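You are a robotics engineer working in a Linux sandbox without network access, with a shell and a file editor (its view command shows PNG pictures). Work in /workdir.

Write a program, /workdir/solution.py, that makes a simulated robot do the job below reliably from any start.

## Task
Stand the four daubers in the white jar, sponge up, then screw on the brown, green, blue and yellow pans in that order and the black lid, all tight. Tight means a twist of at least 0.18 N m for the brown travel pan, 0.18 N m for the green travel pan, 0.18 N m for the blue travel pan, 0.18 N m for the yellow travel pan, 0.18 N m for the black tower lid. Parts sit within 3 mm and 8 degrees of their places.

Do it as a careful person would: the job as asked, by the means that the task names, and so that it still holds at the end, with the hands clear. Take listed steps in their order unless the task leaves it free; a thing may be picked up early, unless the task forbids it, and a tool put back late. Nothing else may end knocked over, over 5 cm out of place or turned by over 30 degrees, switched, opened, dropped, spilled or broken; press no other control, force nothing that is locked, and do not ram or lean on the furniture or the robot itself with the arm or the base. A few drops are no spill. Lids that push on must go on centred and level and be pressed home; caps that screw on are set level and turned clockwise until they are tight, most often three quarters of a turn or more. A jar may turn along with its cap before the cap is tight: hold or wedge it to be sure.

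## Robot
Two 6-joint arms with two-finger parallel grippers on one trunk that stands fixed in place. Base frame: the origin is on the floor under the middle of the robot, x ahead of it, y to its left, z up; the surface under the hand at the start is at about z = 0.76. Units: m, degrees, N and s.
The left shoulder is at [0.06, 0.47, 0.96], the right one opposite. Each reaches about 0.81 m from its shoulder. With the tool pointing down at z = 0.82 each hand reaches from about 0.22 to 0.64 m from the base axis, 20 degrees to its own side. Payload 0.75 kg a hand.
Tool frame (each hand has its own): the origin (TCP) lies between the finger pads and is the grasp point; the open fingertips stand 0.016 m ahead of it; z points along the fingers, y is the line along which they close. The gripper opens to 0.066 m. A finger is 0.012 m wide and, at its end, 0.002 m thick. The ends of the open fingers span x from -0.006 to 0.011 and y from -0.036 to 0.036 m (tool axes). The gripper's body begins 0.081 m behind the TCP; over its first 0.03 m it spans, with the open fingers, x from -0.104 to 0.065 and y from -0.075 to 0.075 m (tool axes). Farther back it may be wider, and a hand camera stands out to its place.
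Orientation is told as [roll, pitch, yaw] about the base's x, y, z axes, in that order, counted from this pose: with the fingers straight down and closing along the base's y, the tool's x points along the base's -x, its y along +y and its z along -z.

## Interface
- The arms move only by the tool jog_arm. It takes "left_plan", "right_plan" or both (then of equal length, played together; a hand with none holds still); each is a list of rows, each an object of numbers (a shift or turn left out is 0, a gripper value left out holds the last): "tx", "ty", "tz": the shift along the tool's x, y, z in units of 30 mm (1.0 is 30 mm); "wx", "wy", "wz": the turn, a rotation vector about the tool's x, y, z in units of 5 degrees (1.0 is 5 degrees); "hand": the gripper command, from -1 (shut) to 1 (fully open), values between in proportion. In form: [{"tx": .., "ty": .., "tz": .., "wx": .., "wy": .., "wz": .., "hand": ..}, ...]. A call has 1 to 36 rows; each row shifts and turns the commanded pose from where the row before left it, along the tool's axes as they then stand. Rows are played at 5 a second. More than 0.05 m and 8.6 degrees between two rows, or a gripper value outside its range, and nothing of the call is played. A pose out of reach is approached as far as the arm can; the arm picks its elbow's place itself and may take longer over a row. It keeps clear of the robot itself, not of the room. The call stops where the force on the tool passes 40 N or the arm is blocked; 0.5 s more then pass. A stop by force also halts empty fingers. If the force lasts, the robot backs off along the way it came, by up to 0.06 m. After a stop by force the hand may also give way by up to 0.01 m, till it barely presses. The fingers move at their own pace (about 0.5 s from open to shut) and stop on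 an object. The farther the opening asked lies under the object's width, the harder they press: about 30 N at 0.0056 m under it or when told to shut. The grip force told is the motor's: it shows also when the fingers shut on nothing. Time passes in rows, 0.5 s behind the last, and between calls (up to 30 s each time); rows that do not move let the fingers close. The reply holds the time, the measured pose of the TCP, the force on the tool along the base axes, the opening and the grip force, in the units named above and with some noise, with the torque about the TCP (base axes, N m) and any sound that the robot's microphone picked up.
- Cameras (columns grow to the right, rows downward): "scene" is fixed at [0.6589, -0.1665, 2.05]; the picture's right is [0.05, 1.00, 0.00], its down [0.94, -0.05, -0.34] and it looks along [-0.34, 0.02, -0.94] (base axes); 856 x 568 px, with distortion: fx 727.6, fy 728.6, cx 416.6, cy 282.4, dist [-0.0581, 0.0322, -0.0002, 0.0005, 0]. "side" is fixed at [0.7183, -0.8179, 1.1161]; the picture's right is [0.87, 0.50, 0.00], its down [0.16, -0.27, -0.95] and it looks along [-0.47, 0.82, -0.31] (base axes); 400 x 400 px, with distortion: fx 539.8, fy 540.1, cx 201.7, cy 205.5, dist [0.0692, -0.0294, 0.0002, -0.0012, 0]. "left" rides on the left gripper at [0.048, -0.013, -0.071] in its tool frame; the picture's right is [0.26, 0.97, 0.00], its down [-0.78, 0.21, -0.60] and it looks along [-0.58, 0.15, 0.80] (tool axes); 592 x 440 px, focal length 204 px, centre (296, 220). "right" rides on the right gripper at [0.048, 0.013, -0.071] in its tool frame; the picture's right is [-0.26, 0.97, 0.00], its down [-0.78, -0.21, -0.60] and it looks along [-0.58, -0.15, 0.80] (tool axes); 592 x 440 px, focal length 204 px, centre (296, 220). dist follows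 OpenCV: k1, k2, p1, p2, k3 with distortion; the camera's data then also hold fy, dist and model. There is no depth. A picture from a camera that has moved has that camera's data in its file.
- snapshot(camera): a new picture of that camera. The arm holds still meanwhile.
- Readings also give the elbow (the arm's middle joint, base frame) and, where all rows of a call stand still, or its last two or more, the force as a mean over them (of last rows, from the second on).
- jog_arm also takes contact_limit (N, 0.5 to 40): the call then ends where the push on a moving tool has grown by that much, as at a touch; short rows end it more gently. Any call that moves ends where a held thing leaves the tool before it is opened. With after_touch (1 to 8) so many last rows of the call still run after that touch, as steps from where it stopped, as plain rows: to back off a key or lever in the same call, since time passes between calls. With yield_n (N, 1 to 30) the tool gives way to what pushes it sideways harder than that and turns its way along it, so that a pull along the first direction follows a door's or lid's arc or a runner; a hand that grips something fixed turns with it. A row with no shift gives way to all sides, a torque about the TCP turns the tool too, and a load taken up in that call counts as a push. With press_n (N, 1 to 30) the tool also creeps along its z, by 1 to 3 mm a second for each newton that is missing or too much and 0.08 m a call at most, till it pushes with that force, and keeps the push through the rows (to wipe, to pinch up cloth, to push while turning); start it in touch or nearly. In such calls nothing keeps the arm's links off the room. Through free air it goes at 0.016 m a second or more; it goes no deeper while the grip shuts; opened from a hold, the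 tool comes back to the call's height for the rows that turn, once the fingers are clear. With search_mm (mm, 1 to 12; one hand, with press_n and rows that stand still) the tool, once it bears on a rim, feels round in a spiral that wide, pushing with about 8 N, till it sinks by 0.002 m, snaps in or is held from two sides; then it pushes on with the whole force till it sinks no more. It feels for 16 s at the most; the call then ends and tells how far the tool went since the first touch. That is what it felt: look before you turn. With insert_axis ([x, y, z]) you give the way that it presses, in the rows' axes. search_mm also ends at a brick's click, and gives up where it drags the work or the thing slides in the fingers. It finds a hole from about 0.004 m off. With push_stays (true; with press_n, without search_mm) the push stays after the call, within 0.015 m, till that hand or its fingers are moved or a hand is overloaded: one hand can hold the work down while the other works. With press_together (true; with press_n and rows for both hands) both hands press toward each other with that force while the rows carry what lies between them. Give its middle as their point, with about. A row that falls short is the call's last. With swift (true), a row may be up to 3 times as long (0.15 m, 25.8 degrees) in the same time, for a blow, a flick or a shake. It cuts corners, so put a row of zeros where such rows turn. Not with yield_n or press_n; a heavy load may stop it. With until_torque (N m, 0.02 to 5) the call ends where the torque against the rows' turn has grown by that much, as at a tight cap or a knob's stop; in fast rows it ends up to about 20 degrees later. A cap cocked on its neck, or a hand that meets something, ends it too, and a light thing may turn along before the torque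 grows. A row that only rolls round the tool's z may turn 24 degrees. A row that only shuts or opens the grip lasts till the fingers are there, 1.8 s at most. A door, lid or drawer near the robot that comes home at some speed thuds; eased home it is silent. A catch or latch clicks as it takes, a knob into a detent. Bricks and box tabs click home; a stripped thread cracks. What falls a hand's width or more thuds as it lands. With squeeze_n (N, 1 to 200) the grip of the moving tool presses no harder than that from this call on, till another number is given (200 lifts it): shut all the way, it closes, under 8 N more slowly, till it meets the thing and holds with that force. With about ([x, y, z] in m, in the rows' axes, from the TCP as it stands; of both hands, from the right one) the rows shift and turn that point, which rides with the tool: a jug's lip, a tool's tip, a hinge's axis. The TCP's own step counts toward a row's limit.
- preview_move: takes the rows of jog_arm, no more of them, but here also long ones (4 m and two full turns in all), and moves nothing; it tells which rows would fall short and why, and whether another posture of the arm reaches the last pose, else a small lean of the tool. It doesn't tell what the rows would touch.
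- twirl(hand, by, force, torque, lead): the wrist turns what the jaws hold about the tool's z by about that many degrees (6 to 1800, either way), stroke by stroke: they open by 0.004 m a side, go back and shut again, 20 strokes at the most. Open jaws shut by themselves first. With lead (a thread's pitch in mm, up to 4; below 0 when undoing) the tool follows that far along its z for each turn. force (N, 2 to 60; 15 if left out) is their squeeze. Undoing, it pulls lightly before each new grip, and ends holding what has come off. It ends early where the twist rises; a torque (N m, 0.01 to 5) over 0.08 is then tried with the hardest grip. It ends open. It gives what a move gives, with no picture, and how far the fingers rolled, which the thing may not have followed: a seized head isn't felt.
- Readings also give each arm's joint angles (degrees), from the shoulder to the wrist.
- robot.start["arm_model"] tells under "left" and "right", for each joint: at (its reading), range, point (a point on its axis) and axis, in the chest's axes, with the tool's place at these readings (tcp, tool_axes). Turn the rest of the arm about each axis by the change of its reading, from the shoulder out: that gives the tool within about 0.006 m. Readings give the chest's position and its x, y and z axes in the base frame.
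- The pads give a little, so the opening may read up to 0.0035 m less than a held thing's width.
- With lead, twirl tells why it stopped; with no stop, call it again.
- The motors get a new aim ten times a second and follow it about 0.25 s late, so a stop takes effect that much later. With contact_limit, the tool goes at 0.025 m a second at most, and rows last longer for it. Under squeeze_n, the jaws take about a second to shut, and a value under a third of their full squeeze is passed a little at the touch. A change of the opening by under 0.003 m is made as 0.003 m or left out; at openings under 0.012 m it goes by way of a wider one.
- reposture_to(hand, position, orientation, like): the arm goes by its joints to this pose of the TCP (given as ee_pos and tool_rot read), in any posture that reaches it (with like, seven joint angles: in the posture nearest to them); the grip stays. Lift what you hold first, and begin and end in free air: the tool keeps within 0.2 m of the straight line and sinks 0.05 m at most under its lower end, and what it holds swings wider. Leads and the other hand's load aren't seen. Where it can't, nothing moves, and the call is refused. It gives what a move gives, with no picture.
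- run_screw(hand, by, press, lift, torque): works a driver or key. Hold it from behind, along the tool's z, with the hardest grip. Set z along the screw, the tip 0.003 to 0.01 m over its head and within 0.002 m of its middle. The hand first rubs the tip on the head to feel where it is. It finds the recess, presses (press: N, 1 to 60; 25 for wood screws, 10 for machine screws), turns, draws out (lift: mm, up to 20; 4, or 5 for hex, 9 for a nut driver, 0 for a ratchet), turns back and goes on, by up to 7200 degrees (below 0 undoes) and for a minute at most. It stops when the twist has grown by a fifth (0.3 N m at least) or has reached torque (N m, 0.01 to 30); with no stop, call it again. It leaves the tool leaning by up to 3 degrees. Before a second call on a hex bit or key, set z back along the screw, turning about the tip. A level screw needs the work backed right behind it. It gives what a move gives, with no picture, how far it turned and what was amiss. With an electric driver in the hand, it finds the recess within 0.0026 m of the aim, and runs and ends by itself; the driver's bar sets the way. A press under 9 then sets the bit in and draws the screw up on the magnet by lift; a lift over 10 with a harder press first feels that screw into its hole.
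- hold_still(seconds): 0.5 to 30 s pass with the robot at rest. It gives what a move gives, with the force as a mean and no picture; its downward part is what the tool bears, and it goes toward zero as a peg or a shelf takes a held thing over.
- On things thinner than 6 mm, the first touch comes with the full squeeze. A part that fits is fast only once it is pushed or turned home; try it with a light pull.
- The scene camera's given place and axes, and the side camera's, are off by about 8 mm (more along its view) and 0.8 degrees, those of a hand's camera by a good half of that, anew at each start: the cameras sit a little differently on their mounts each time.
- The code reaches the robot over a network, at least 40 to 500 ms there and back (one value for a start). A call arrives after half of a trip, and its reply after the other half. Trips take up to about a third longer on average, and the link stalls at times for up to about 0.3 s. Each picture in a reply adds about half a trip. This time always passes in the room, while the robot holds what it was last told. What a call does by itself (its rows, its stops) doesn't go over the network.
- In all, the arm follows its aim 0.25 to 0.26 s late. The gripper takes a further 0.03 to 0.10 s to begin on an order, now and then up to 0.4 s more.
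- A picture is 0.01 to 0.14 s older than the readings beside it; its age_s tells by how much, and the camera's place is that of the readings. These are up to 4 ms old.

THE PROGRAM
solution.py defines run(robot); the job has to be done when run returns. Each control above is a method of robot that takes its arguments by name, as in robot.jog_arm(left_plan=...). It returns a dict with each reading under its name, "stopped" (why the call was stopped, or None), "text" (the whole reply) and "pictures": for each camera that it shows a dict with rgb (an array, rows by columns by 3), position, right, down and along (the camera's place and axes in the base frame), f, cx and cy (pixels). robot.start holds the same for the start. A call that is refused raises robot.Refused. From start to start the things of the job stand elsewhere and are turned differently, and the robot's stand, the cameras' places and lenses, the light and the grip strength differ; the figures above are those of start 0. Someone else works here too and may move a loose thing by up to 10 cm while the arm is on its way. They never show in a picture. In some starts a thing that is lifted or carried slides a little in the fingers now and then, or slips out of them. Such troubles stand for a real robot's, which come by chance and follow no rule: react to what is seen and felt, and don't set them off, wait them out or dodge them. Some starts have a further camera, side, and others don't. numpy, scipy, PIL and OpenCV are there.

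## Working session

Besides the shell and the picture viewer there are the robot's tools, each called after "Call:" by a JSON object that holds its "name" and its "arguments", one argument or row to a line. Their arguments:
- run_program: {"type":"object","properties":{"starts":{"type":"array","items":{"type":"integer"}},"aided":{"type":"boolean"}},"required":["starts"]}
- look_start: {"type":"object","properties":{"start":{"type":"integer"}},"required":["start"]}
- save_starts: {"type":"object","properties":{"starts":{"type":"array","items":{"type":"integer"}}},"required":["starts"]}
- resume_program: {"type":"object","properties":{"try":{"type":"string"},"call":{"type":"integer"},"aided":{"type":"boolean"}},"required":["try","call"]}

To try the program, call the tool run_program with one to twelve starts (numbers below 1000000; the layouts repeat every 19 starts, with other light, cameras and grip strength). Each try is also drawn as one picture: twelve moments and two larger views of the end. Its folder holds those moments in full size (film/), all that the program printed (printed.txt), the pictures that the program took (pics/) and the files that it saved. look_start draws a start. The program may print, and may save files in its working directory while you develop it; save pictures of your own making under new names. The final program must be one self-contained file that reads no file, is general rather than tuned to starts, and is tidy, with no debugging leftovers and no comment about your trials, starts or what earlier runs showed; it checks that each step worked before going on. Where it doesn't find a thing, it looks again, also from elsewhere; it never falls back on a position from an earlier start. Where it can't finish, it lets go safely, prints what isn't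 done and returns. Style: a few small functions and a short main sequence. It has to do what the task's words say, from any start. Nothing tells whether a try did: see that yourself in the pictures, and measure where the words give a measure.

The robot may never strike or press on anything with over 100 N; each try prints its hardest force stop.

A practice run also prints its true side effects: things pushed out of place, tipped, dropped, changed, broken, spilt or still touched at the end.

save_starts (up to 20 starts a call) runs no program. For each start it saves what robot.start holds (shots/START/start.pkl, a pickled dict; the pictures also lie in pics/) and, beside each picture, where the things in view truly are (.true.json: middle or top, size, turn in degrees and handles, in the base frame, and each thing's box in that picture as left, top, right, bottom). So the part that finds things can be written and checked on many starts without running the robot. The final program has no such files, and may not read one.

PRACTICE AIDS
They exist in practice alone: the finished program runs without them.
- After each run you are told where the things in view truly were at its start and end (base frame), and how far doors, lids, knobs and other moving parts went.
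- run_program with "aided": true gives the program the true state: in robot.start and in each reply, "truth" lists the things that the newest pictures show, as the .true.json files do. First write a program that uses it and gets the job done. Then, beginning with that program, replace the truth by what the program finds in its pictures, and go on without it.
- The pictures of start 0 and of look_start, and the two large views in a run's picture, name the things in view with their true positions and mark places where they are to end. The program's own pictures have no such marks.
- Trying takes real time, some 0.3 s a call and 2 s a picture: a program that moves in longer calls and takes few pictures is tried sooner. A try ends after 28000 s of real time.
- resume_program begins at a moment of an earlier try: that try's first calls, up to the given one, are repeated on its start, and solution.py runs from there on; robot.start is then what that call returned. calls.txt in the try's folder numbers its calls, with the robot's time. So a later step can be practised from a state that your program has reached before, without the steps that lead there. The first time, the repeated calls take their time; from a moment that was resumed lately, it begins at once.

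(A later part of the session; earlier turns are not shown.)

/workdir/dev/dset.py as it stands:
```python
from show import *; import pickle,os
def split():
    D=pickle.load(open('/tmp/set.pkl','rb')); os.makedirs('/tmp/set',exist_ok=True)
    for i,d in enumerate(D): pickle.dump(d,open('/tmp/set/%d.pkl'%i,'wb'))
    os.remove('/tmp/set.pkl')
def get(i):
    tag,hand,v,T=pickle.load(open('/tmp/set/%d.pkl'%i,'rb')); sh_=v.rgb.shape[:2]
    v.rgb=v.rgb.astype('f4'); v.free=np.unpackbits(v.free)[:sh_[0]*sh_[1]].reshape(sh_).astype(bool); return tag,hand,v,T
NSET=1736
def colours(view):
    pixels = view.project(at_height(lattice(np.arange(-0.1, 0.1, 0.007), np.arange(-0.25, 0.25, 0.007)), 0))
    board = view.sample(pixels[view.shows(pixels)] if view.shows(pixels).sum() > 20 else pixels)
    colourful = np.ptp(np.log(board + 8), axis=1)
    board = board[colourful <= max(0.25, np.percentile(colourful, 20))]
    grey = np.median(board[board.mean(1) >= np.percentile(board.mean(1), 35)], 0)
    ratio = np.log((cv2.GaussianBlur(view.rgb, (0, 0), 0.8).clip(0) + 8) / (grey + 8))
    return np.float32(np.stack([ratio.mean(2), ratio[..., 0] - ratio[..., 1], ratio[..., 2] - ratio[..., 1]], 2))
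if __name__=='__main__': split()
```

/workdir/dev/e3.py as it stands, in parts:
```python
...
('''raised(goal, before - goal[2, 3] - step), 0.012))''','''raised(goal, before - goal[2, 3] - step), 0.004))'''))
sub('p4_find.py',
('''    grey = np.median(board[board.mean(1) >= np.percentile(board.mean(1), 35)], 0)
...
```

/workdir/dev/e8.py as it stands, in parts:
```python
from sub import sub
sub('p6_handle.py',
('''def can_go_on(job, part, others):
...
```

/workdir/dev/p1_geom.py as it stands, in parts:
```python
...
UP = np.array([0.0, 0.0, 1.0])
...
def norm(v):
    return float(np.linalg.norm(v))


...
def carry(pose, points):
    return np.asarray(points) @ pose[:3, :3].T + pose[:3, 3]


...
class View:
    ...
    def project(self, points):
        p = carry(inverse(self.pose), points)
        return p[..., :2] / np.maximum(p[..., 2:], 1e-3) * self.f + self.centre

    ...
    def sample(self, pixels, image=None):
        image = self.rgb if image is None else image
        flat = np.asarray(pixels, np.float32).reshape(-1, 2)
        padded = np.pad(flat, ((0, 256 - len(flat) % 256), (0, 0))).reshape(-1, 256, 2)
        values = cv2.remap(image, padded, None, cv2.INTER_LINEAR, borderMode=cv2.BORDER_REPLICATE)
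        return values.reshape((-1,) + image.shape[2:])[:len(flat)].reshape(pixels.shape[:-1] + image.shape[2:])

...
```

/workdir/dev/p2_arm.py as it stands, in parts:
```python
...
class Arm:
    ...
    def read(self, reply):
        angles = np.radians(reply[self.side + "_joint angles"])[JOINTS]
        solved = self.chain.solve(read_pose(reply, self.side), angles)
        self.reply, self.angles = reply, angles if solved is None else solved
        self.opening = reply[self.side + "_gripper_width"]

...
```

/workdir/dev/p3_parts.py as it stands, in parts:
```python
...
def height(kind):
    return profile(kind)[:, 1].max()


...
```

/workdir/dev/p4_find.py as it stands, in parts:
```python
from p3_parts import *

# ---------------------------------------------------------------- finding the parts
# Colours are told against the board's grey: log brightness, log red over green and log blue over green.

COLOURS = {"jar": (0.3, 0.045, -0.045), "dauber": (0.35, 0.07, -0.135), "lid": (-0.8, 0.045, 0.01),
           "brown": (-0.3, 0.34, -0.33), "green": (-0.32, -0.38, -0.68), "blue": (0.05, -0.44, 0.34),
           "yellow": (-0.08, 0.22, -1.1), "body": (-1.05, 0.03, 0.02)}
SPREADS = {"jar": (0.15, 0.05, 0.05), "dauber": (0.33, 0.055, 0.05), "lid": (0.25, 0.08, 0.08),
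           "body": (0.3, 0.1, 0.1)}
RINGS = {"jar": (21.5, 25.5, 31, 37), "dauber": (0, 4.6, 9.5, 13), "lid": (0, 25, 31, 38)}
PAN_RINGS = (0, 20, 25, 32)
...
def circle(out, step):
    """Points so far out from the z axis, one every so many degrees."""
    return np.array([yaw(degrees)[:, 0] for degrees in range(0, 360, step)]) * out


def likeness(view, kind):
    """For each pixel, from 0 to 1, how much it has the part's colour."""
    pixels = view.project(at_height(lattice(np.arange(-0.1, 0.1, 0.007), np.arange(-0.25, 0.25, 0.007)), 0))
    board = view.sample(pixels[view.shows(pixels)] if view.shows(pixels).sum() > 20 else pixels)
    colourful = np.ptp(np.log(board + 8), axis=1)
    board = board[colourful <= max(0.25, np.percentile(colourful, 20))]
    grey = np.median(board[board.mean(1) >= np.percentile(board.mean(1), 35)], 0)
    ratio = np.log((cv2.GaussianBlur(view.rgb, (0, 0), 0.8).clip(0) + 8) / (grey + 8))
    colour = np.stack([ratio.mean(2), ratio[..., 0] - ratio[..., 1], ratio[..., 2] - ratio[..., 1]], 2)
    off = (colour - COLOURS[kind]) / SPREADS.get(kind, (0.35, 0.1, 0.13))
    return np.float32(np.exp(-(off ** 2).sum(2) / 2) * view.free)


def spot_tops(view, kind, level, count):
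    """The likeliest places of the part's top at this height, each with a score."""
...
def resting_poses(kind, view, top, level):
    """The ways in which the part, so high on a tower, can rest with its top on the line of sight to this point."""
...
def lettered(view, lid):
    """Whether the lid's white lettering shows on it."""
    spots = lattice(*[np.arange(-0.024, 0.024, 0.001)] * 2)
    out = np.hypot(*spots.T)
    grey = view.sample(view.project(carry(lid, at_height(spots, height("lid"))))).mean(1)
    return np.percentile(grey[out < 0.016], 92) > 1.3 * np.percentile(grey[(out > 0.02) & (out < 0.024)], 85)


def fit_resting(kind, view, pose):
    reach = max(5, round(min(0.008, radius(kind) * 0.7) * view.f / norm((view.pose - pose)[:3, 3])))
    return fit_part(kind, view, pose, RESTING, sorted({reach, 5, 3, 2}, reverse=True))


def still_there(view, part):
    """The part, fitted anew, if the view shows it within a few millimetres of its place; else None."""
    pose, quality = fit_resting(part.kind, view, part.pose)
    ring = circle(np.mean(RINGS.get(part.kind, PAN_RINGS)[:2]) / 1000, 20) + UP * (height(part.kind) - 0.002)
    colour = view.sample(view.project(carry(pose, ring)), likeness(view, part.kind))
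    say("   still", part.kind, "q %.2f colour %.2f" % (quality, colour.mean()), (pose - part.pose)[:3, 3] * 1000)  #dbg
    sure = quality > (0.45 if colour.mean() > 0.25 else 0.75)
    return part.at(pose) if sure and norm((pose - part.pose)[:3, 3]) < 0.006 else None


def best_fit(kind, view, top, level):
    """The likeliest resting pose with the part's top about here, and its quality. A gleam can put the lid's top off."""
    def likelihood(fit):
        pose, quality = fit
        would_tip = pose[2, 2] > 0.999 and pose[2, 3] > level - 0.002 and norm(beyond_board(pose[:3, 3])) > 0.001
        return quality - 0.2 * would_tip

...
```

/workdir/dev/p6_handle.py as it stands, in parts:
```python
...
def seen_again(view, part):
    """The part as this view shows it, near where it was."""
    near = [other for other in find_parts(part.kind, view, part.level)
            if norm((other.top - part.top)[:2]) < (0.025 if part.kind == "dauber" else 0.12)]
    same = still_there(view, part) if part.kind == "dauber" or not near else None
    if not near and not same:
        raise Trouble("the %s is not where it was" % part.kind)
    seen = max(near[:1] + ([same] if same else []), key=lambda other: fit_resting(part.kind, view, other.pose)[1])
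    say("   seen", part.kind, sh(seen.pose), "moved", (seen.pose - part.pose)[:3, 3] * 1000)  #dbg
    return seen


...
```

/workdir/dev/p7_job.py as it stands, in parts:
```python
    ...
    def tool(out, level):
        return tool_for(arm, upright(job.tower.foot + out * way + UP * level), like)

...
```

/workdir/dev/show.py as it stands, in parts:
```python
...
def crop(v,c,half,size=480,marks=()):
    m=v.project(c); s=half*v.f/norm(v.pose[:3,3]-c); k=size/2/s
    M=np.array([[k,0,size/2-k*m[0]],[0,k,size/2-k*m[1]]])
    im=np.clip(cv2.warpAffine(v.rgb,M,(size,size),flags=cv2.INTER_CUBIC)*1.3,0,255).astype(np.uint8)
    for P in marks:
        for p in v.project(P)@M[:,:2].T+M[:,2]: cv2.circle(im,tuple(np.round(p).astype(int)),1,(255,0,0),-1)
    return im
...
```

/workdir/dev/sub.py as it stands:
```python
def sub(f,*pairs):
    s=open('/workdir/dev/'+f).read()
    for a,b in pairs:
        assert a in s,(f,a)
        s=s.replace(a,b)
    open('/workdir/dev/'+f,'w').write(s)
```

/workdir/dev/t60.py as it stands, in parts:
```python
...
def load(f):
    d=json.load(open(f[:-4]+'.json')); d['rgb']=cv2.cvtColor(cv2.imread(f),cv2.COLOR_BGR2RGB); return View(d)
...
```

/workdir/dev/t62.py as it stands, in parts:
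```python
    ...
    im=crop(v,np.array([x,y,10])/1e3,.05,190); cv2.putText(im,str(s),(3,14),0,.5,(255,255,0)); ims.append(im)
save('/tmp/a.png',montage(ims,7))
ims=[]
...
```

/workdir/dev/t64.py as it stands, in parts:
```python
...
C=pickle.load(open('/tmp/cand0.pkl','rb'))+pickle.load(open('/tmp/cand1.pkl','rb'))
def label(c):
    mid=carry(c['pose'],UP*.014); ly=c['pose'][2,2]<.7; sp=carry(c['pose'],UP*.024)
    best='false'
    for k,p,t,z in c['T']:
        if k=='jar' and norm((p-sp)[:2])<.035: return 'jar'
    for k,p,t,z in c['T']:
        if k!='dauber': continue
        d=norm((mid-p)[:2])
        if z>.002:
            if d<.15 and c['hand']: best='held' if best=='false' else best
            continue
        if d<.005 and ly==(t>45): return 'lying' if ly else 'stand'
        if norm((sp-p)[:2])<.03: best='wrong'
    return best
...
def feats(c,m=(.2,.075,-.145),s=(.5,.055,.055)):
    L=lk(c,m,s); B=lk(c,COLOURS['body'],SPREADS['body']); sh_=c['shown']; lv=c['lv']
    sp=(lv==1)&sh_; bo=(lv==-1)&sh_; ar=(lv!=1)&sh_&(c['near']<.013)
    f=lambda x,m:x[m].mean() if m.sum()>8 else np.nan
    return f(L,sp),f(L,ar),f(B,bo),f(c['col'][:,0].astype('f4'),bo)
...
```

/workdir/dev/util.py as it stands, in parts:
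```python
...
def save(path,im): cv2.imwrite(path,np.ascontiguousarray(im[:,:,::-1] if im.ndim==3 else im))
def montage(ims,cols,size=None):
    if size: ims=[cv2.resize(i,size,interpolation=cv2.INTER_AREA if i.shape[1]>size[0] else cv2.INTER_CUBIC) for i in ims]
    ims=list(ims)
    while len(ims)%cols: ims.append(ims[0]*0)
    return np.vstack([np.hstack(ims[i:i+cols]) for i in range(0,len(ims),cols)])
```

```bash
cd /workdir/dev; cat > t65.py <<'E'
from t64 import *
G=collections.defaultdict(list)
for c in C:
    c['f']=np.nan_to_num(feats(c)); G[c['i'],c['j']].append(c)
def ev(name,merit,accept,show=False):
    n=collections.Counter()
    for g in G.values():
        labs={c['lab'] for c in g}
        if labs&{'jar','held'} and not labs&{'stand','lying'}: continue
        b=max(g,key=merit); ok=accept(b); real=bool(labs&{'stand','lying'})
        r=(b['lab'] if b['lab'] in('wrong','false') else 'good') if ok else ('miss' if real else 'rej')
        n[b['hand'],r]+=1
        if show and r in show: print('   ',r,b['tag'],b['i'],'%.2f %.2f'%(b['score'],b['q']),np.round(b['f'],2).tolist(),sh(b['pose']),'d%.2f'%b['dist'])
    print(name,{k:n[k] for k in sorted(n)})
if __name__=='__main__':
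  con=lambda c:c['f'][0]-c['f'][1]
  ev('q',lambda c:c['q'],lambda c:c['q']>.4 and c['score']*c['q']>.25)
  ev('q .3',lambda c:c['q'],lambda c:c['q']>.4 and c['score']*c['q']>.3)
  for t in (.15,.2,.25,.3):
    ev('q*con %.2f'%t,lambda c:c['q']*con(c),lambda c:c['q']*con(c)>t and c['q']>.4)
    ev('q+con %.2f'%t,lambda c:c['q']+con(c),lambda c:c['q']*con(c)>t and c['q']>.4)
    ev('q+con/2 %.2f'%t,lambda c:c['q']+con(c)/2,lambda c:c['q']*con(c)>t and c['q']>.4)
  ev('q',lambda c:c['q'],lambda c:c['q']>.4 and c['score']*c['q']>.25,('wrong','false','miss'))
E
python t65.py | cut -c1-200
```

```text
q {(0, 'false'): 4, (0, 'good'): 971, (0, 'rej'): 809, (0, 'wrong'): 5, (1, 'false'): 19, (1, 'good'): 491, (1, 'miss'): 16, (1, 'rej'): 2495, (1, 'wrong'): 19}
q .3 {(0, 'good'): 971, (0, 'rej'): 813, (0, 'wrong'): 5, (1, 'false'): 6, (1, 'good'): 486, (1, 'miss'): 21, (1, 'rej'): 2512, (1, 'wrong'): 15}
q*con 0.15 {(0, 'false'): 7, (0, 'good'): 973, (0, 'rej'): 807, (0, 'wrong'): 2, (1, 'false'): 48, (1, 'good'): 501, (1, 'miss'): 10, (1, 'rej'): 2470, (1, 'wrong'): 11}
q+con 0.15 {(0, 'false'): 7, (0, 'good'): 973, (0, 'rej'): 807, (0, 'wrong'): 2, (1, 'false'): 45, (1, 'good'): 502, (1, 'miss'): 10, (1, 'rej'): 2472, (1, 'wrong'): 11}
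q+con/2 0.15 {(0, 'false'): 7, (0, 'good'): 973, (0, 'rej'): 806, (0, 'wrong'): 3, (1, 'false'): 47, (1, 'good'): 502, (1, 'miss'): 10, (1, 'rej'): 2470, (1, 'wrong'): 11}
q*con 0.20 {(0, 'false'): 1, (0, 'good'): 973, (0, 'rej'): 813, (0, 'wrong'): 2, (1, 'false'): 33, (1, 'good'): 497, (1, 'miss'): 14, (1, 'rej'): 2487, (1, 'wrong'): 9}
q+con 0.20 {(0, 'false'): 1, (0, 'good'): 973, (0, 'rej'): 813, (0, 'wrong'): 2, (1, 'false'): 30, (1, 'good'): 498, (1, 'miss'): 14, (1, 'rej'): 2489, (1, 'wrong'): 9}
q+con/2 0.20 {(0, 'false'): 1, (0, 'good'): 973, (0, 'rej'): 812, (0, 'wrong'): 3, (1, 'false'): 32, (1, 'good'): 498, (1, 'miss'): 14, (1, 'rej'): 2487, (1, 'wrong'): 9}
q*con 0.25 {(0, 'good'): 971, (0, 'miss'): 2, (0, 'rej'): 815, (0, 'wrong'): 1, (1, 'false'): 20, (1, 'good'): 489, (1, 'miss'): 22, (1, 'rej'): 2501, (1, 'wrong'): 8}
q+con 0.25 {(0, 'good'): 971, (0, 'miss'): 2, (0, 'rej'): 815, (0, 'wrong'): 1, (1, 'false'): 18, (1, 'good'): 490, (1, 'miss'): 22, (1, 'rej'): 2502, (1, 'wrong'): 8}
q+con/2 0.25 {(0, 'good'): 971, (0, 'miss'): 2, (0, 'rej'): 815, (0, 'wrong'): 1, (1, 'false'): 19, (1, 'good'): 490, (1, 'miss'): 22, (1, 'rej'): 2501, (1, 'wrong'): 8}
q*con 0.30 {(0, 'good'): 970, (0, 'miss'): 3, (0, 'rej'): 815, (0, 'wrong'): 1, (1, 'false'): 14, (1, 'good'): 468, (1, 'miss'): 43, (1, 'rej'): 2508, (1, 'wrong'): 7}
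q+con 0.30 {(0, 'good'): 970, (0, 'miss'): 3, (0, 'rej'): 815, (0, 'wrong'): 1, (1, 'false'): 13, (1, 'good'): 469, (1, 'miss'): 43, (1, 'rej'): 2508, (1, 'wrong'): 7}
q+con/2 0.30 {(0, 'good'): 970, (0, 'miss'): 3, (0, 'rej'): 815, (0, 'wrong'): 1, (1, 'false'): 13, (1, 'good'): 469, (1, 'miss'): 43, (1, 'rej'): 2508, (1, 'wrong'): 7}
    false s1089 50 0.41 0.61 [0.3, 0.07, 0.75, -0.93] [-180.2  390.7    1.2] tilt [57.2 -2.9] d1.01
    false s3008 84 0.39 0.63 [0.59, 0.31, 0.65, -0.93] [-200.7 -269.6    1.2] tilt [57.3  0.3] d1.03
    wrong 029_start1:16 98 0.53 0.56 [0.52, 0.18, 0.41, -0.68] [61.6 26.9  0. ] tilt [0. 0.] d0.18
    wrong 029_start14:17 120 0.64 0.91 [0.8, 0.09, 0.18, -1.48] [115.1 158.5  -0. ] tilt [ 0. -0.] d0.33
    false 029_start14:23 124 0.57 0.73 [0.77, 0.13, 0.18, -1.1] [ 98.9 156.3  -0. ] tilt [ 0. -0.] d0.37
    false 029_start14:25 126 0.58 0.74 [0.75, 0.12, 0.19, -1.09] [ 99.5 156.4  -0. ] tilt [ 0. -0.] d0.38
    false 029_start14:25 126 0.38 0.71 [0.35, 0.35, 0.0, 0.18] [318.7 -44.6  -6. ] tilt [ 0. -0.] d0.54
    wrong 029_start6:83 202 0.81 0.68 [0.48, 0.02, 0.7, -1.06] [-136.4  -68.5   -6. ] tilt [ 0. -0.] d1.34
    wrong 032_start14:24 288 0.58 0.92 [0.72, 0.06, 0.09, -1.68] [117.7 163.4  -0. ] tilt [ 0. -0.] d0.33
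    wrong 032_start3:25 316 0.75 0.60 [0.53, 0.49, 0.32, -0.89] [84.5 71.9  7.3] tilt [40.5 40.6] d0.29
    false 032_start5:24 332 0.46 0.55 [0.52, 0.16, 0.01, -1.19] [ 272.3 -251.3   -6. ] tilt [-0. -0.] d0.35
    wrong 032_start6:19 364 0.81 0.65 [0.46, 0.02, 0.73, -1.07] [-135.6  -68.5   -6. ] tilt [-0.  0.] d1.34
    miss 035_start14:23 570 0.29 0.76 [0.82, 0.35, 0.16, -0.65] [125.6 169.7  -6.1] tilt [ 0. -0.] d0.48
    false 035_start15:64 618 0.35 0.83 [0.63, 0.26, 0.0, 0.0] [-79.8 -36.8  -0. ] tilt [-0.  0.] d0.28
    wrong 035_start17:16 688 0.26 1.00 [0.0, 0.22, 0.33, -1.35] [-93.2 199.7   7.3] tilt [-18.5  54.2] d0.31
    false 037_start29:92 922 0.43 0.59 [0.76, 0.73, 0.0, -0.08] [-183.2 -414.7   -6. ] tilt [ 0. -0.] d0.49
    miss 038_start24:9 984 0.72 0.20 [0.62, 0.05, 0.23, -0.53] [ -98.9 -206.9   -0. ] tilt [-0.  0.] d0.16
    miss 038_start40:16 1074 0.29 0.49 [0.35, 0.21, 0.35, -0.59] [   4.1 -161.8    7.2] tilt [ 42.2 -38.8] d0.17
    wrong 042_start13:16 1186 0.32 0.91 [0.35, 0.33, 0.31, -1.24] [ 87.7 -91.5   7.2] tilt [ 44.2 -36.5] d0.28
    false 042_start52:16 1326 0.44 0.64 [0.62, 0.5, 0.04, -0.39] [226.6 321.1  -6. ] tilt [ 0. -0.] d0.48
    false 042_start52:18 1328 0.65 0.49 [0.88, 0.0, 0.66, -0.86] [-244.2  324.6    1.3] tilt [57.1  5.1] d0.43
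    false 042_start52:18 1328 0.55 0.49 [0.81, 0.28, 0.73, -0.9] [-230.2  282.8    1.3] tilt [49.6 28.7] d0.39
    false 042_start52:24 1334 0.45 0.64 [0.68, 0.54, 0.03, -0.34] [230.4 309.   -6. ] tilt [-0. -0.] d0.50
    false 042_start52:28 1338 0.65 0.45 [0.89, 0.4, 0.71, -0.94] [-236.8  385.6    1.2] tilt [52.1 23.8] d0.40
    false 042_start53:16 1368 0.64 0.43 [0.75, 0.64, 0.12, -0.63] [234.4 242.4  -6. ] tilt [0. 0.] d0.47
    miss 045_start204:14 1522 0.21 0.95 [0.69, 0.13, 0.24, -1.13] [128.4 174.1  -6. ] tilt [ 0. -0.] d0.33
    miss 045_start204:16 1524 0.28 0.86 [0.85, 0.08, 0.58, -1.01] [-115.6   60.7    1.3] tilt [-57.3   1.6] d0.21
    wrong 045_start204:28 1536 0.81 0.50 [0.49, 0.04, 0.1, -0.3] [ -22.6 -117.5   -0. ] tilt [-0.   0.1] d0.11
    miss 051_start215:25 1660 0.40 0.62 [0.7, 0.15, 0.57, -1.05] [-117.4  -67.6    1.2] tilt [-57.2  -3.9] d0.29
    wrong 051_start215:70 1702 0.58 0.67 [0.31, 0.01, 0.0, 0.0] [-138.7  -67.8   -6. ] tilt [0. 0.] d0.25
    false s100 19 0.41 0.73 [0.37, 0.13, 0.64, -0.85] [-143.5 -133.3    1.2] tilt [ 10.2 -56.4] d1.39
    wrong s1010 37 0.73 0.48 [0.52, 0.05, 0.64, -1.05] [-164.4  -70.8    1.2] tilt [57.1  4.5] d0.99
    wrong s1032 41 0.78 0.51 [0.43, 0.03, 0.49, -1.08] [-134.1  -68.9   -6. ] tilt [0. 0.] d1.34
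    false s3013 89 0.49 0.58 [0.65, 0.34, 0.01, 0.04] [-151.7 -327.5   -6. ] tilt [-0. -0.] d1.08
    wrong s3017 93 0.62 0.74 [0.55, 0.09, 0.56, -0.79] [ -34.3 -161.9    7.3] tilt [ -7.5 -56.8] d0.99
    false 029_start14:12 115 0.57 0.45 [0.67, 0.33, 0.0, 0.15] [-205.5  268.4   -6. ] tilt [-0.  0.] d0.38
    false 029_start14:27 127 0.56 0.68 [0.76, 0.14, 0.19, -1.06] [ 96.9 154.6  -0. ] tilt [-0.  0.] d0.37
    miss 034_start2:16 387 0.34 0.63 [0.71, 0.49, 0.43, -0.83] [   9.  -166.     7.3] tilt [ 35.1 -45.3] d0.21
    wrong 034_start4:32 437 0.32 1.00 [0.56, 0.1, 0.2, -1.52] [119.6 210.4  -6. ] tilt [-0.  0.] d0.32
    wrong 034_start7:24 481 0.54 0.56 [0.28, 0.0, 0.12, -1.46] [133.4 -82.2  -6. ] tilt [-0. -0.] d0.27
    wrong 035_start10:16 483 0.73 0.80 [0.8, 0.32, 0.22, -1.47] [118.3 181.2  -6. ] tilt [-0. -0.] d0.32
    wrong 035_start12:32 525 0.87 0.58 [0.91, 0.34, 0.28, -0.37] [-48.9  15.3   7.2] tilt [-32.7  47. ] d0.16
    false 035_start13:48 547 0.53 0.70 [0.23, 0.39, 0.0, 0.24] [316.6  -8.9  -5.9] tilt [-0. -0.] d0.50
    miss 037_start19:16 815 0.25 0.91 [0.53, 0.04, 0.15, -1.5] [116.4 197.2  -0. ] tilt [-0.  0.] d0.26
    miss 037_start24:9 833 0.53 0.22 [0.42, 0.04, 0.17, -0.48] [ -97.1 -207.2   -0. ] tilt [-0.  0.] d0.16
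    wrong 037_start29:24 911 0.71 0.96 [0.77, 0.18, 0.23, -1.35] [114.4 178.2  -6. ] tilt [-0. -0.] d0.32
    false 042_start13:88 1195 0.54 0.67 [0.24, 0.36, 0.0, 0.24] [310.3  -4.5  -5.9] tilt [ 0. -0.] d0.49
    wrong 042_start48:16 1275 0.73 0.99 [0.84, 0.16, 0.26, -1.43] [115.1 178.3  -6. ] tilt [ 0. -0.] d0.32
    wrong 042_start52:19 1329 0.55 0.67 [0.59, 0.1, 0.25, -1.26] [-105.9   52.3    7.2] tilt [-57.    5.8] d0.24
    false 042_start52:21 1331 0.49 0.54 [0.66, 0.27, 0.04, -1.02] [106.2 211.7   0. ] tilt [-0.  0.] d0.41
    false 042_start52:21 1331 0.36 0.69 [0.52, 0.29, 0.0, -0.19] [201.8 543.3  -5.9] tilt [-0.  0.] d0.75
    miss 043_start24:9 1393 0.72 0.29 [0.59, 0.03, 0.21, -0.53] [ -98.6 -207.    -0. ] tilt [-0.  0.] d0.16
    miss 049_start204:25 1573 0.74 0.38 [0.68, 0.56, 0.35, -0.76] [ -61.7 -169.4    7.2] tilt [-39.7 -41.3] d0.23
    wrong 049_start204:25 1573 0.73 0.65 [0.62, 0.22, 0.34, -0.71] [-67.8   1.4   1.3] tilt [-57.3  -1.6] d0.14
    wrong 049_start204:25 1573 0.51 0.71 [0.73, 0.17, 0.15, -1.16] [103.2 160.6  -0. ] tilt [-0. -0.] d0.34
    miss 049_start204:48 1591 0.20 0.95 [0.64, 0.12, 0.22, -1.28] [128.2 173.9  -6. ] tilt [ 0. -0.] d0.30
    false 049_start204:152 1611 0.60 0.47 [0.5, 0.59, 0.04, -0.29] [-160.8 -359.4   -6. ] tilt [0. 0.] d0.47
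    miss 051_start215:12 1647 0.24 0.37 [0.18, 0.0, 0.24, -0.89] [-12.6 136.1   0. ] tilt [0. 0.] d0.35
    miss 051_start215:18 1653 0.29 0.68 [0.18, 0.02, 0.28, -1.57] [-117.3  -65.9    1.3] tilt [-57.   -5.7] d0.18
    wrong 051_start215:28 1663 0.58 0.63 [0.31, 0.01, 0.0, 0.0] [-138.6  -67.9   -6. ] tilt [0. 0.] d0.25
    miss 051_start215:60 1693 0.34 0.54 [0.31, 0.01, 0.35, -1.41] [-116.8  -66.     1.3] tilt [-56.9  -6.5] d0.21
    wrong 051_start215:80 1711 0.57 0.67 [0.3, 0.02, 0.0, 0.0] [-138.6  -67.7   -6. ] tilt [0. 0.] d0.25
    miss 051_start215:97 1727 0.33 0.28 [0.17, 0.14, 0.44, -1.18] [-112.8  -61.8    1.3] tilt [-51.8 -24.5] d0.30
q {(0, 'false'): 4, (0, 'good'): 971, (0, 'rej'): 809, (0, 'wrong'): 5, (1, 'false'): 19, (1, 'good'): 491, (1, 'miss'): 16, (1, 'rej'): 2495, (1, 'wrong'): 19}
```

```bash
cd /workdir/dev; cat > t66.py <<'E'
from dset import *
for i in range(96):
    tag,hand,v,T=get(i)
    if tag in('s1013','s1146','s1051'):
        c=[t[1] for t in T if t[0]=='lid'][0]; print(tag,c*1e3)
        C=colours(v); print('  col',np.round(100*np.median(v.sample(v.project(c+circle(.018,20)+UP*.007),C),0)).tolist())
        for score,top in spot_tops(v,'lid',height('lid'),8):
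            p,q=best_fit('lid',v,top,0.); print('   %.2f %.2f'%(score,q),top*1e3,p is not None and (sh(p),lettered(v,p)))
        print('  ',[ '%.2f'%fit_resting('lid',v,p)[1] for p in resting_poses('lid',v,c+UP*.007,0.)])
E
python t66.py
```

```text
s1013 [  -2.7 -270.     5. ]
  col [-21.0, 1.0, 2.0]
   0.24 0.18 [-186.   -83.    13.7] ('[-187.7  -90.4   -6. ] tilt [-0. -0.]', np.False_)
   0.23 0.42 [ 79.5 242.5  13.7] ('[ 73.8 247.3   0. ] tilt [-0.  0.]', np.False_)
   0.23 0.17 [-190.5 -260.    13.7] ('[-176.  -262.2   -6. ] tilt [-0. -0.]', np.False_)
   0.23 0.21 [-192.  -317.    13.7] ('[-178.7 -325.4   -6. ] tilt [-0.  0.]', np.False_)
   0.23 0.21 [-189.  -188.    13.7] ('[-191.2 -184.9   -6. ] tilt [ 0. -0.]', np.False_)
   0.21 0.35 [ 160.5 -182.    13.7] ('[ 160.3 -189.8   -6. ] tilt [-0. -0.]', np.False_)
   0.21 0.39 [109.5 302.5  13.7] ('[104.  312.7  -6. ] tilt [-0.  0.]', np.False_)
   0.19 0.54 [ -4.5 -30.5  13.7] ('[ -2.2 -29.2   0. ] tilt [-0. -0.]', np.False_)
   ['0.85']
s1051 [  -2.7 -270.     5. ]
  col [-75.0, 4.0, 1.0]
   0.73 0.76 [  -4.5 -269.    13.7] ('[  -5.3 -269.8   -2.1] tilt [-0.  -8.2]', np.True_)
   0.43 0.23 [-210.  -288.5   13.7] ('[-212.5 -296.2   -6. ] tilt [0. 0.]', np.False_)
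   0.39 0.25 [-210.  -372.5   13.7] ('[-215.  -387.6   -6. ] tilt [-0.  0.]', np.False_)
   0.37 0.29 [-208.5   23.5   13.7] ('[-223.    25.1   -6. ] tilt [-0. -0.]', np.False_)
   0.34 0.17 [-210.   379.    13.7] ('[-214.   381.9   -6. ] tilt [-0. -0.]', np.False_)
   0.33 0.20 [-210.   130.    13.7] ('[-201.5  117.8   -6. ] tilt [-0. -0.]', np.False_)
   0.33 0.39 [-178.5  -78.5   13.7] ('[-186.9  -82.5   -6. ] tilt [-0.  0.]', np.False_)
   0.32 0.38 [ -58.5 -152.    13.7] ('[ -59.5 -151.4    0. ] tilt [ 0. -0.]', np.False_)
   ['0.68']
s1146 [  -2.7 -270.     5. ]
  col [-30.0, 1.0, 2.0]
   0.32 0.18 [-180.  -330.5   13.7] ('[-175.7 -336.5   -6. ] tilt [0. 0.]', np.False_)
   0.30 0.15 [-192.  -297.5   13.7] ('[-195.9 -287.5   -6. ] tilt [0. 0.]', np.False_)
   0.27 0.27 [ 208.5 -185.    13.7] ('[ 225.2 -185.3   -6. ] tilt [0. 0.]', np.False_)
   0.27 0.20 [ 162.  -380.    13.7] ('[ 172.4 -371.6   -6. ] tilt [-0.  0.]', np.False_)
   0.25 0.17 [-189.  -102.5   13.7] ('[-190.7 -112.7   -6. ] tilt [0. 0.]', np.False_)
   0.24 0.31 [ 162.  -228.5   13.7] ('[ 158.2 -234.8   -6. ] tilt [ 0. -0.]', np.False_)
   0.24 0.43 [145.5 -93.5  13.7] ('[161.3 -88.3  -6. ] tilt [-0.  0.]', np.False_)
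   0.23 0.35 [ 133.5 -153.5   13.7] ('[ 131.9 -143.9   -2.3] tilt [ 7.9 -0. ]', np.False_)
   ['0.85']
```

```bash
cd /workdir/dev; python - <<'E'
from sub import sub
sub('p4_find.py',
('from p3_parts import *\n','from p3_parts import *\nimport functools\n'),
('"dauber": (0.35, 0.07, -0.135)','"dauber": (0.2, 0.075, -0.145)'),
('"dauber": (0.33, 0.055, 0.05)','"dauber": (0.5, 0.055, 0.055)'),
('def likeness(view, kind):','@functools.lru_cache(maxsize=8)\ndef likeness(view, kind):'),
('''def still_there(view, part):
    """The part, fitted anew, if the view shows it within a few millimetres of its place; else None."""
    pose, quality = fit_resting(part.kind, view, part.pose)
    ring = circle(np.mean(RINGS.get(part.kind, PAN_RINGS)[:2]) / 1000, 20) + UP * (height(part.kind) - 0.002)
    colour = view.sample(view.project(carry(pose, ring)), likeness(view, part.kind))
    say("   still", part.kind, "q %.2f colour %.2f" % (quality, colour.mean()), (pose - part.pose)[:3, 3] * 1000)  #dbg
    sure = quality > (0.45 if colour.mean() > 0.25 else 0.75)
''','''def coloured(kind, view, pose):
    """How much a ring on the top of the part in this pose has the part's colour."""
    out, down = (5.5, 5) if kind == "dauber" else (np.mean(RINGS.get(kind, PAN_RINGS)[:2]), 2)
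    ring = circle(out / 1000, 20) + UP * (height(kind) - down / 1000)
    return view.sample(view.project(carry(pose, ring)), likeness(view, kind)).mean()


def still_there(view, part):
    """The part, fitted anew, if the view shows it within a few millimetres of its place; else None."""
    pose, quality = fit_resting(part.kind, view, part.pose)
    say("   still", part.kind, "q %.2f colour %.2f" % (quality, coloured(part.kind, view, pose)), (pose - part.pose)[:3, 3] * 1000)  #dbg
    sure = quality > (0.45 if coloured(part.kind, view, pose) > 0.25 else 0.75)
'''),
('        return quality - 0.2 * would_tip','        return quality - 0.2 * would_tip + (coloured(kind, view, pose) if kind == "dauber" else 0)'))
E
cat > t67.py <<'E'
from dset import *; import sys,collections
n=collections.Counter(); out=[]
for i in range(int(sys.argv[1]),NSET,2):
    tag,hand,v,T=get(i)
    if hand and v.tool[2,3]<.15 and abs(v.tool[2,2])<.3 and v.opening>.05: continue
    for j,(score,top) in enumerate(spot_tops(v,'dauber',.028,8)):
        g=[]
        for pose in resting_poses('dauber',v,top,0.):
            pose,q=fit_resting('dauber',v,pose); g.append(dict(i=i,tag=tag,hand=hand,score=score,q=q,pose=pose,T=T,c=coloured('dauber',v,pose),dist=norm((v.pose-pose)[:2,3])))
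        if g: out.append(g)
pickle.dump(out,open('/tmp/g%s.pkl'%sys.argv[1],'wb'))
E
(OMP_NUM_THREADS=1 python t67.py 0 & OMP_NUM_THREADS=1 python t67.py 1; wait)
cat > t68.py <<'E'
from dset import *; import collections
src=open('t64.py').read(); exec(src[src.index('def label'):src.index('for c in C')])
G=pickle.load(open('/tmp/g0.pkl','rb'))+pickle.load(open('/tmp/g1.pkl','rb'))
for g in G:
    for c in g: c['lab']=label(c)
def ev(name,merit,accept,show=False):
    n=collections.Counter()
    for g in G:
        labs={c['lab'] for c in g}
        if labs&{'jar','held'} and not labs&{'stand','lying'}: continue
        b=max(g,key=merit); ok=accept(b); real=bool(labs&{'stand','lying'})
        if b['hand'] and b['dist']>.25: continue
        r=(b['lab'] if b['lab'] in('wrong','false') else 'good') if ok else ('miss' if real else 'rej')
        n[b['hand'],r]+=1
        if show and r in show: print('   ',r,b['tag'],b['i'],'%.2f %.2f %.2f'%(b['score'],b['q'],b['c']),sh(b['pose']),'d%.2f'%b['dist'],[(c['lab'][0],round(c['q'],2),round(float(c['c']),2)) for c in g])
    print(name,{k:n[k] for k in sorted(n)})
for w in (0,.5,1):
  for t in (.2,.25,.3): ev('w%g t%g'%(w,t),lambda c:c['q']+w*c['c'],lambda c:c['q']>.4 and c['score']*c['q']>t)
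ev('',lambda c:c['q']+c['c'],lambda c:c['q']>.4 and c['score']*c['q']>.25,('wrong','false','miss'))
E
python t68.py | cut -c1-220
```

```text
w0 t0.2 {(0, 'false'): 14, (0, 'good'): 971, (0, 'rej'): 799, (0, 'wrong'): 5, (1, 'false'): 1, (1, 'good'): 389, (1, 'miss'): 9, (1, 'rej'): 692, (1, 'wrong'): 14}
w0 t0.25 {(0, 'false'): 4, (0, 'good'): 971, (0, 'rej'): 809, (0, 'wrong'): 5, (1, 'good'): 387, (1, 'miss'): 13, (1, 'rej'): 695, (1, 'wrong'): 10}
w0 t0.3 {(0, 'good'): 971, (0, 'rej'): 813, (0, 'wrong'): 5, (1, 'good'): 383, (1, 'miss'): 17, (1, 'rej'): 698, (1, 'wrong'): 7}
w0.5 t0.2 {(0, 'false'): 14, (0, 'good'): 973, (0, 'rej'): 799, (0, 'wrong'): 3, (1, 'false'): 1, (1, 'good'): 393, (1, 'miss'): 9, (1, 'rej'): 694, (1, 'wrong'): 10}
w0.5 t0.25 {(0, 'false'): 4, (0, 'good'): 973, (0, 'rej'): 809, (0, 'wrong'): 3, (1, 'good'): 390, (1, 'miss'): 13, (1, 'rej'): 697, (1, 'wrong'): 7}
w0.5 t0.3 {(0, 'good'): 973, (0, 'rej'): 813, (0, 'wrong'): 3, (1, 'good'): 386, (1, 'miss'): 17, (1, 'rej'): 700, (1, 'wrong'): 4}
w1 t0.2 {(0, 'false'): 14, (0, 'good'): 968, (0, 'rej'): 800, (0, 'wrong'): 7, (1, 'false'): 1, (1, 'good'): 393, (1, 'miss'): 9, (1, 'rej'): 697, (1, 'wrong'): 10}
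w1 t0.25 {(0, 'false'): 4, (0, 'good'): 968, (0, 'rej'): 810, (0, 'wrong'): 7, (1, 'good'): 390, (1, 'miss'): 13, (1, 'rej'): 700, (1, 'wrong'): 7}
w1 t0.3 {(0, 'good'): 968, (0, 'rej'): 814, (0, 'wrong'): 7, (1, 'good'): 386, (1, 'miss'): 17, (1, 'rej'): 703, (1, 'wrong'): 4}
    wrong s12 12 0.75 0.44 0.81 [  91.5 -209.5    7.3] tilt [ 23.5 -52.3] d0.30 [('s', 0.59, 0.64), ('w', 0.34, 0.73), ('w', 0.41, 0.71), ('w', 0.44, 0.81)]
    wrong s103 22 0.85 0.71 0.87 [43.7 32.4  7.3] tilt [ 50.3 -27.5] d0.39 [('s', 0.81, 0.76), ('w', 0.71, 0.87), ('w', 0.61, 0.86), ('w', 0.57, 0.79)]
    false s1089 50 0.41 0.61 0.30 [-180.2  390.7    1.2] tilt [57.2 -2.9] d0.31 [('f', 0.26, 0.18), ('f', 0.57, 0.29), ('f', 0.61, 0.3), ('f', 0.51, 0.28)]
    wrong s3000 76 0.89 0.58 0.92 [-95.1  -1.1   7.3] tilt [ 48.6 -30.3] d0.24 [('s', 0.77, 0.7), ('w', 0.56, 0.93), ('w', 0.58, 0.92), ('w', 0.51, 0.93)]
    false s3008 84 0.39 0.63 0.55 [-200.7 -269.6    1.2] tilt [57.3  0.3] d0.40 [('f', 0.34, 0.51), ('f', 0.63, 0.55), ('f', 0.6, 0.54), ('f', 0.6, 0.55)]
    wrong 029_start1:16 98 0.53 0.56 0.55 [61.6 26.9  0. ] tilt [0. 0.] d0.07 [('w', 0.56, 0.55)]
    miss 038_start24:9 984 0.72 0.20 0.74 [ -98.9 -206.9   -0. ] tilt [-0.  0.] d0.03 [('s', 0.2, 0.74)]
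    miss 038_start40:16 1074 0.29 0.49 0.52 [   4.1 -161.8    7.2] tilt [ 42.2 -38.8] d0.06 [('s', 0.23, 0.43), ('w', 0.49, 0.49), ('w', 0.49, 0.52), ('w', 0.37, 0.61)]
    wrong 042_start13:16 1186 0.32 0.91 0.35 [ 87.7 -91.5   7.2] tilt [ 44.2 -36.5] d0.23 [('w', 0.31, 0.23), ('w', 0.91, 0.35), ('w', 0.89, 0.34), ('w', 0.34, 0.34)]
    miss 045_start204:16 1524 0.28 0.86 0.45 [-115.6   60.7    1.3] tilt [-57.3   1.6] d0.12 [('w', 0.29, 0.25), ('l', 0.86, 0.45), ('l', 0.29, 0.52), ('l', 0.86, 0.45)]
    wrong 045_start204:28 1536 0.81 0.50 0.55 [ -22.6 -117.5   -0. ] tilt [-0.   0.1] d0.07 [('w', 0.5, 0.55)]
    miss 051_start215:25 1660 0.40 0.62 0.82 [-117.3  -67.7    1.2] tilt [-57.2  -3. ] d0.16 [('w', 0.11, 0.59), ('l', 0.62, 0.81), ('l', 0.62, 0.82), ('l', 0.2, 0.83)]
    false s100 19 0.41 0.73 0.42 [-142.2 -133.1    1.2] tilt [  2.5 -57.2] d0.46 [('f', 0.52, 0.3), ('f', 0.71, 0.37), ('f', 0.73, 0.42), ('f', 0.73, 0.34)]
    wrong s104 23 0.77 0.53 0.75 [-123.  -197.6    7.2] tilt [38.  42.9] d0.36 [('s', 0.76, 0.52), ('w', 0.36, 0.74), ('w', 0.53, 0.75), ('w', 0.42, 0.69)]
    wrong s114 31 0.86 0.50 0.85 [-104.6  -66.     7.2] tilt [42.8 38.1] d0.33 [('s', 0.76, 0.57), ('w', 0.42, 0.81), ('w', 0.5, 0.85), ('w', 0.48, 0.73)]
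    wrong s1010 37 0.73 0.48 0.61 [-164.4  -70.8    1.2] tilt [57.1  4.5] d0.36 [('w', 0.45, 0.43), ('w', 0.48, 0.61), ('w', 0.28, 0.68), ('w', 0.44, 0.59)]
    false s3013 89 0.49 0.58 0.69 [-151.7 -327.5   -6. ] tilt [-0. -0.] d0.42 [('f', 0.58, 0.69), ('f', 0.31, 0.62), ('f', 0.39, 0.66), ('f', 0.25, 0.64)]
    wrong s3017 93 0.62 0.74 0.55 [ -34.3 -161.9    7.3] tilt [ -7.5 -56.8] d0.06 [('s', 0.74, 0.48), ('w', 0.69, 0.55), ('w', 0.74, 0.55), ('w', 0.69, 0.55)]
    miss 034_start2:16 387 0.34 0.63 0.69 [   9.  -166.     7.3] tilt [ 35.1 -45.3] d0.13 [('s', 0.22, 0.47), ('w', 0.63, 0.69), ('w', 0.29, 0.51), ('w', 0.4, 0.68)]
    wrong 034_start7:24 481 0.54 0.56 0.48 [133.4 -82.2  -6. ] tilt [-0. -0.] d0.22 [('w', 0.56, 0.48)]
    wrong 035_start12:32 525 0.87 0.58 0.91 [-48.9  15.3   7.2] tilt [-32.7  47. ] d0.04 [('s', 0.56, 0.92), ('w', 0.58, 0.91), ('w', 0.48, 0.9), ('w', 0.5, 0.91)]
    miss 037_start19:16 815 0.25 0.91 0.12 [122.5 201.9  -6. ] tilt [-0.  0.] d0.20 [('w', 0.91, 0.12), ('s', 0.91, 0.12)]
    miss 037_start24:9 833 0.53 0.22 0.48 [ -97.1 -207.2   -0. ] tilt [-0.  0.] d0.03 [('s', 0.22, 0.48)]
    wrong 042_start52:19 1329 0.55 0.67 0.38 [-105.9   52.3    7.2] tilt [-57.    5.8] d0.22 [('w', 0.36, 0.17), ('w', 0.67, 0.38), ('w', 0.6, 0.38), ('l', 0.17, 0.2)]
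    miss 043_start24:9 1393 0.72 0.29 0.67 [ -98.6 -207.    -0. ] tilt [-0.  0.] d0.03 [('s', 0.29, 0.67)]
    miss 049_start204:25 1573 0.74 0.38 0.72 [ -61.7 -169.4    7.2] tilt [-39.7 -41.3] d0.22 [('f', 0.22, 0.66), ('l', 0.26, 0.76), ('w', 0.21, 0.72), ('l', 0.38, 0.72)]
    wrong 049_start204:25 1573 0.73 0.65 0.61 [-67.8   1.4   1.3] tilt [-57.3  -1.6] d0.12 [('w', 0.41, 0.49), ('w', 0.23, 0.66), ('w', 0.59, 0.6), ('w', 0.39, 0.61), ('w', 0.65, 0.61)]
    miss 051_start215:12 1647 0.24 0.37 0.07 [-12.6 136.1   0. ] tilt [0. 0.] d0.24 [('s', 0.37, 0.07)]
    miss 051_start215:18 1653 0.29 0.68 0.14 [-117.3  -65.9    1.3] tilt [-57.   -5.7] d0.14 [('w', 0.29, 0.04), ('l', 0.67, 0.14), ('l', 0.49, 0.17), ('l', 0.68, 0.14)]
    miss 051_start215:60 1693 0.34 0.54 0.17 [-116.8  -66.     1.3] tilt [-56.9  -6.5] d0.17 [('w', 0.21, 0.06), ('w', 0.29, 0.15), ('w', 0.17, 0.11), ('w', 0.22, 0.1), ('l', 0.54, 0.17)]
    miss 051_start215:97 1727 0.33 0.20 0.52 [-120.5  -53.9    1.2] tilt [-40.5 -40.5] d0.17 [('w', 0.15, 0.28), ('l', 0.15, 0.36), ('w', 0.28, 0.08), ('l', 0.2, 0.52)]
 {(0, 'false'): 4, (0, 'good'): 968, (0, 'rej'): 810, (0, 'wrong'): 7, (1, 'good'): 390, (1, 'miss'): 13, (1, 'rej'): 700, (1, 'wrong'): 7}
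```

```bash
cd /workdir/dev; grep -n -B6 -A3 "not where" ../runs/051_start215/dbg.txt | cut -c1-220; sed -n 1,14p ../runs/043_start24/dbg.txt | cut -c1-220; cat > t69.py <<'E'
from dset import *
ims=[]
for i,c in ((984,(-99,-207,14)),(1393,(-99,-207,14)),(1653,(-131,-66,5)),(1693,(-131,-66,5)),(1727,(-131,-66,5)),(525,(-55,22,14)),(1536,(-22,-117,14)),(98,(61,27,14))):
    tag,hand,v,T=get(i); im=crop(v,np.array(c)/1e3,.03,330); cv2.putText(im,tag,(3,14),0,.5,(255,255,0)); ims.append(im)
save('/tmp/a.png',montage(ims,4))
E
python t69.py
```

```text
26-   seen jar [ 27.2 -58.8   0. ] tilt [ 0.  -0.2] moved [0.1 0.4 0. ]
27-   slots 41.0 0.36 [97, 21, 18, 19]
28-survey jar[ 27 -58] bro[ 101 -240] gre[ 17 196] blu[ 106 -118]t12 yel[-82  -3] lid[  -4 -269]t10 dau[ 80 227] dau[ -8 133]
29-== step 1 0 call 143 pic 32
30-move dauber left Grip(along=0.0185, opening=0.026, lean=0) 300 to [-15.  45.   0.]
31-   still dauber q 0.24 colour 0.01 [-0.5 -3.4 -0. ]
32:TROUBLE the dauber is not where it was at call 147 pic 33
33-survey jar[ 27 -58] bro[ 101 -240] gre[ 17 196] blu[ 110 -117] yel[-82  -3] lid[  -5 -269]t10 dau[ 49 148] dau[ 80 227]
34-== step 1 0 call 179 pic 42
35-move dauber left Grip(along=0.0185, opening=0.026, lean=0) 310 to [-15.  45.   0.]
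calibrated left 3 3 [ 2.3 -2.2 -6.2] [ 0.1  0.2 -0.  -3.2 -0.6 -2.1  0.1 -0.1  0.4] [-11.2 -30.7   0. ]
   crept [-0.5 -0.1  0.1]
calibrated right 3 3 [ 3.6 -2.3 -1.1] [ 0.1 -0.1 -0.   1.1  0.9 -2.7  0.1  0.1  1.1] [  9.1 -24.3   0.4]
survey jar[-72  -7] bro[  95 -249] gre[50 24] blu[  41 -116] yel[-91 174] lid[ -43 -247]t12 dau[ 27 242] dau[ -42 -152] dau[-102 -208] dau[ 116 -179]t89
== step 0 0 call 25 pic 8
   crept [ 1.   0.9 -0.3]
   seen dauber [ -41.9 -152.2    0. ] tilt [0.1 0. ] moved [ 0.3 -0.1  0. ]
   grip 0.0138 12.3 [0.7 0.3 1.7]
   load 10 [ 3.3 -0.  31.8] tilt [ 0.  -0.2] was [ 3.7  0.  32.2] tilt [-0.  -0.1] q 1.00
   seen jar [-70.8  -7.2   0. ] tilt [ 0. -0.] moved [ 1.1 -0.4  0. ]
   slots 74.0 0.46 [27, 21, 30, 29]
   load 11 [ 3.5 -0.  31.6] tilt [ 0.1 -0.2] was [ 3.3 -0.  31.8] tilt [ 0.  -0.2] q 1.00
   move 1.0 [ 1.2 -1.   1.3] [-0.4 -0.8  1.7] [-1.2  0.2 -1.3] [1.7 0.  0. ] [0.3 0.3 0.2] 0.2
   in [ 0.7 -0.1 18.3]
```

View /tmp/a.png

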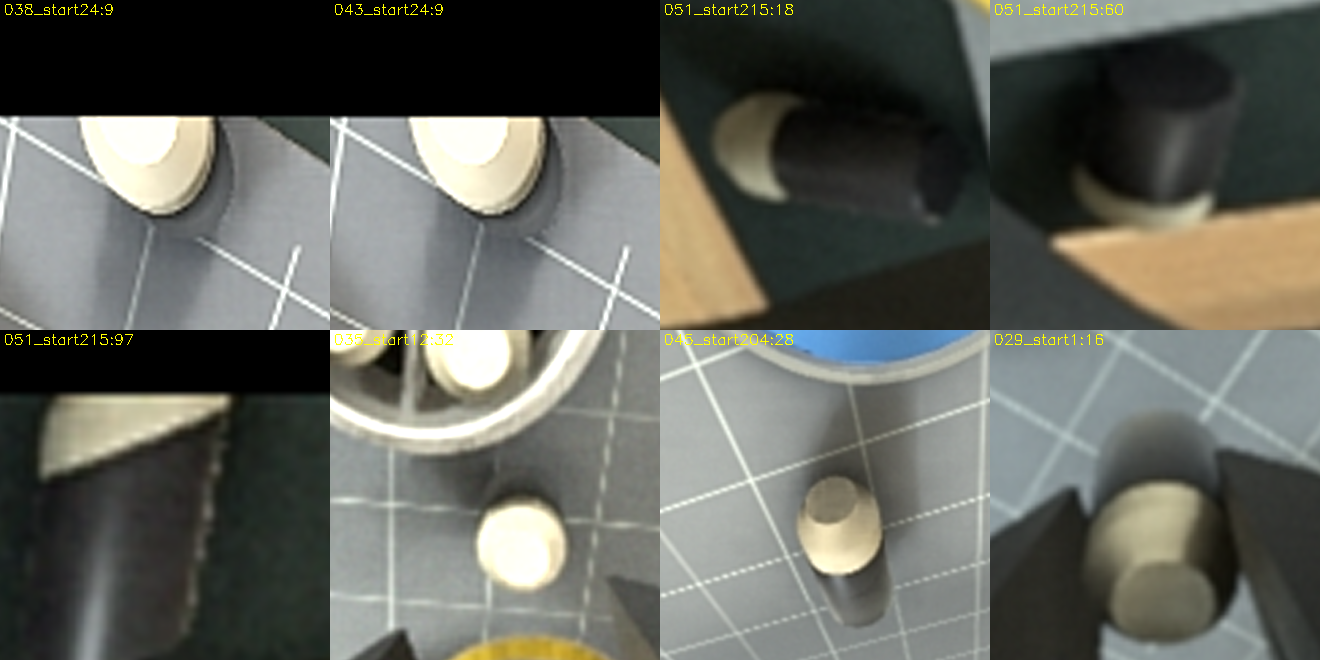

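```bash
cd /workdir/dev; python - <<'E'
from sub import sub
sub('p4_find.py',
('''def still_there(view, part):''','''def merit(kind, view, pose, quality):
    """How good a fit is. A dauber's body hardly shows on a dark ground, so the colour of its sponge counts too."""
    return quality + (0.5 * coloured(kind, view, pose) if kind == "dauber" else 0)


def still_there(view, part):'''),
('        return quality - 0.2 * would_tip + (coloured(kind, view, pose) if kind == "dauber" else 0)','        return merit(kind, view, pose, quality) - 0.2 * would_tip'))
sub('p6_handle.py',
('''    seen = max(near[:1] + ([same] if same else []), key=lambda other: fit_resting(part.kind, view, other.pose)[1])
''','''    seen = max(near[:1] + ([same] if same else []),
               key=lambda other: merit(part.kind, view, *fit_resting(part.kind, view, other.pose)))
'''))
E
cat build.py | head -30; grep -n "" ../runs/050_start214/calls.txt | grep -n -i -E "left the tool|stop" | head; ls ../runs/050_start214/pics | grep png | sed -n '95,150p' | tr '\n' ' '
```

```text
"""build.py [final]: concatenate the parts into ../solution.py"""
import sys,glob,re
final=len(sys.argv)>1
out=[]
for f in sorted(glob.glob('/workdir/dev/p[1-9]_*.py')):
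    t=open(f).read()
    t=re.sub(r'^from p\d_\w+ import \*\n','',t,flags=re.M)
    t=re.sub(r'^import (copy|itertools|collections|contextlib).*\n','',t,flags=re.M)
    if final: t=''.join(l for l in t.splitlines(True) if not l.rstrip().endswith('#dbg'))
    out.append(t.strip('\n'))
head=open('/workdir/dev/head.txt').read()
if not final: head+="import sys; sys.path.insert(0,'/workdir/dev')\n"
open('/workdir/solution.py','w').write(head+'\n\n\n'.join(out)+'\n')
294_right.png 306_right.png 310_right.png 319_scene.png 322_right.png 334_right.png 338_right.png 344_right.png 350_right.png 355_right.png 358_left.png 363_right.png 366_left.png 384_right.png 409_right.png 417_right.png 423_scene.png 426_right.png 441_right.png 453_right.png 463_right.png 468_right.png 478_scene.png 482_left.png 496_left.png 509_right.png 522_right.png 526_right.png 531_right.png 536_right.png 540_right.png 543_left.png 548_right.png 553_left.png 577_right.png 587_right.png 592_scene.png 596_right.png 606_right.png 610_right.png 613_right.png 619_right.png 624_right.png 628_left.png 633_right.png 636_left.png 665_right.png 674_right.png 679_scene.png 683_left.png 695_left.png 708_right.png 723_right.png 728_right.png 731_right.png 737_right.png 
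```

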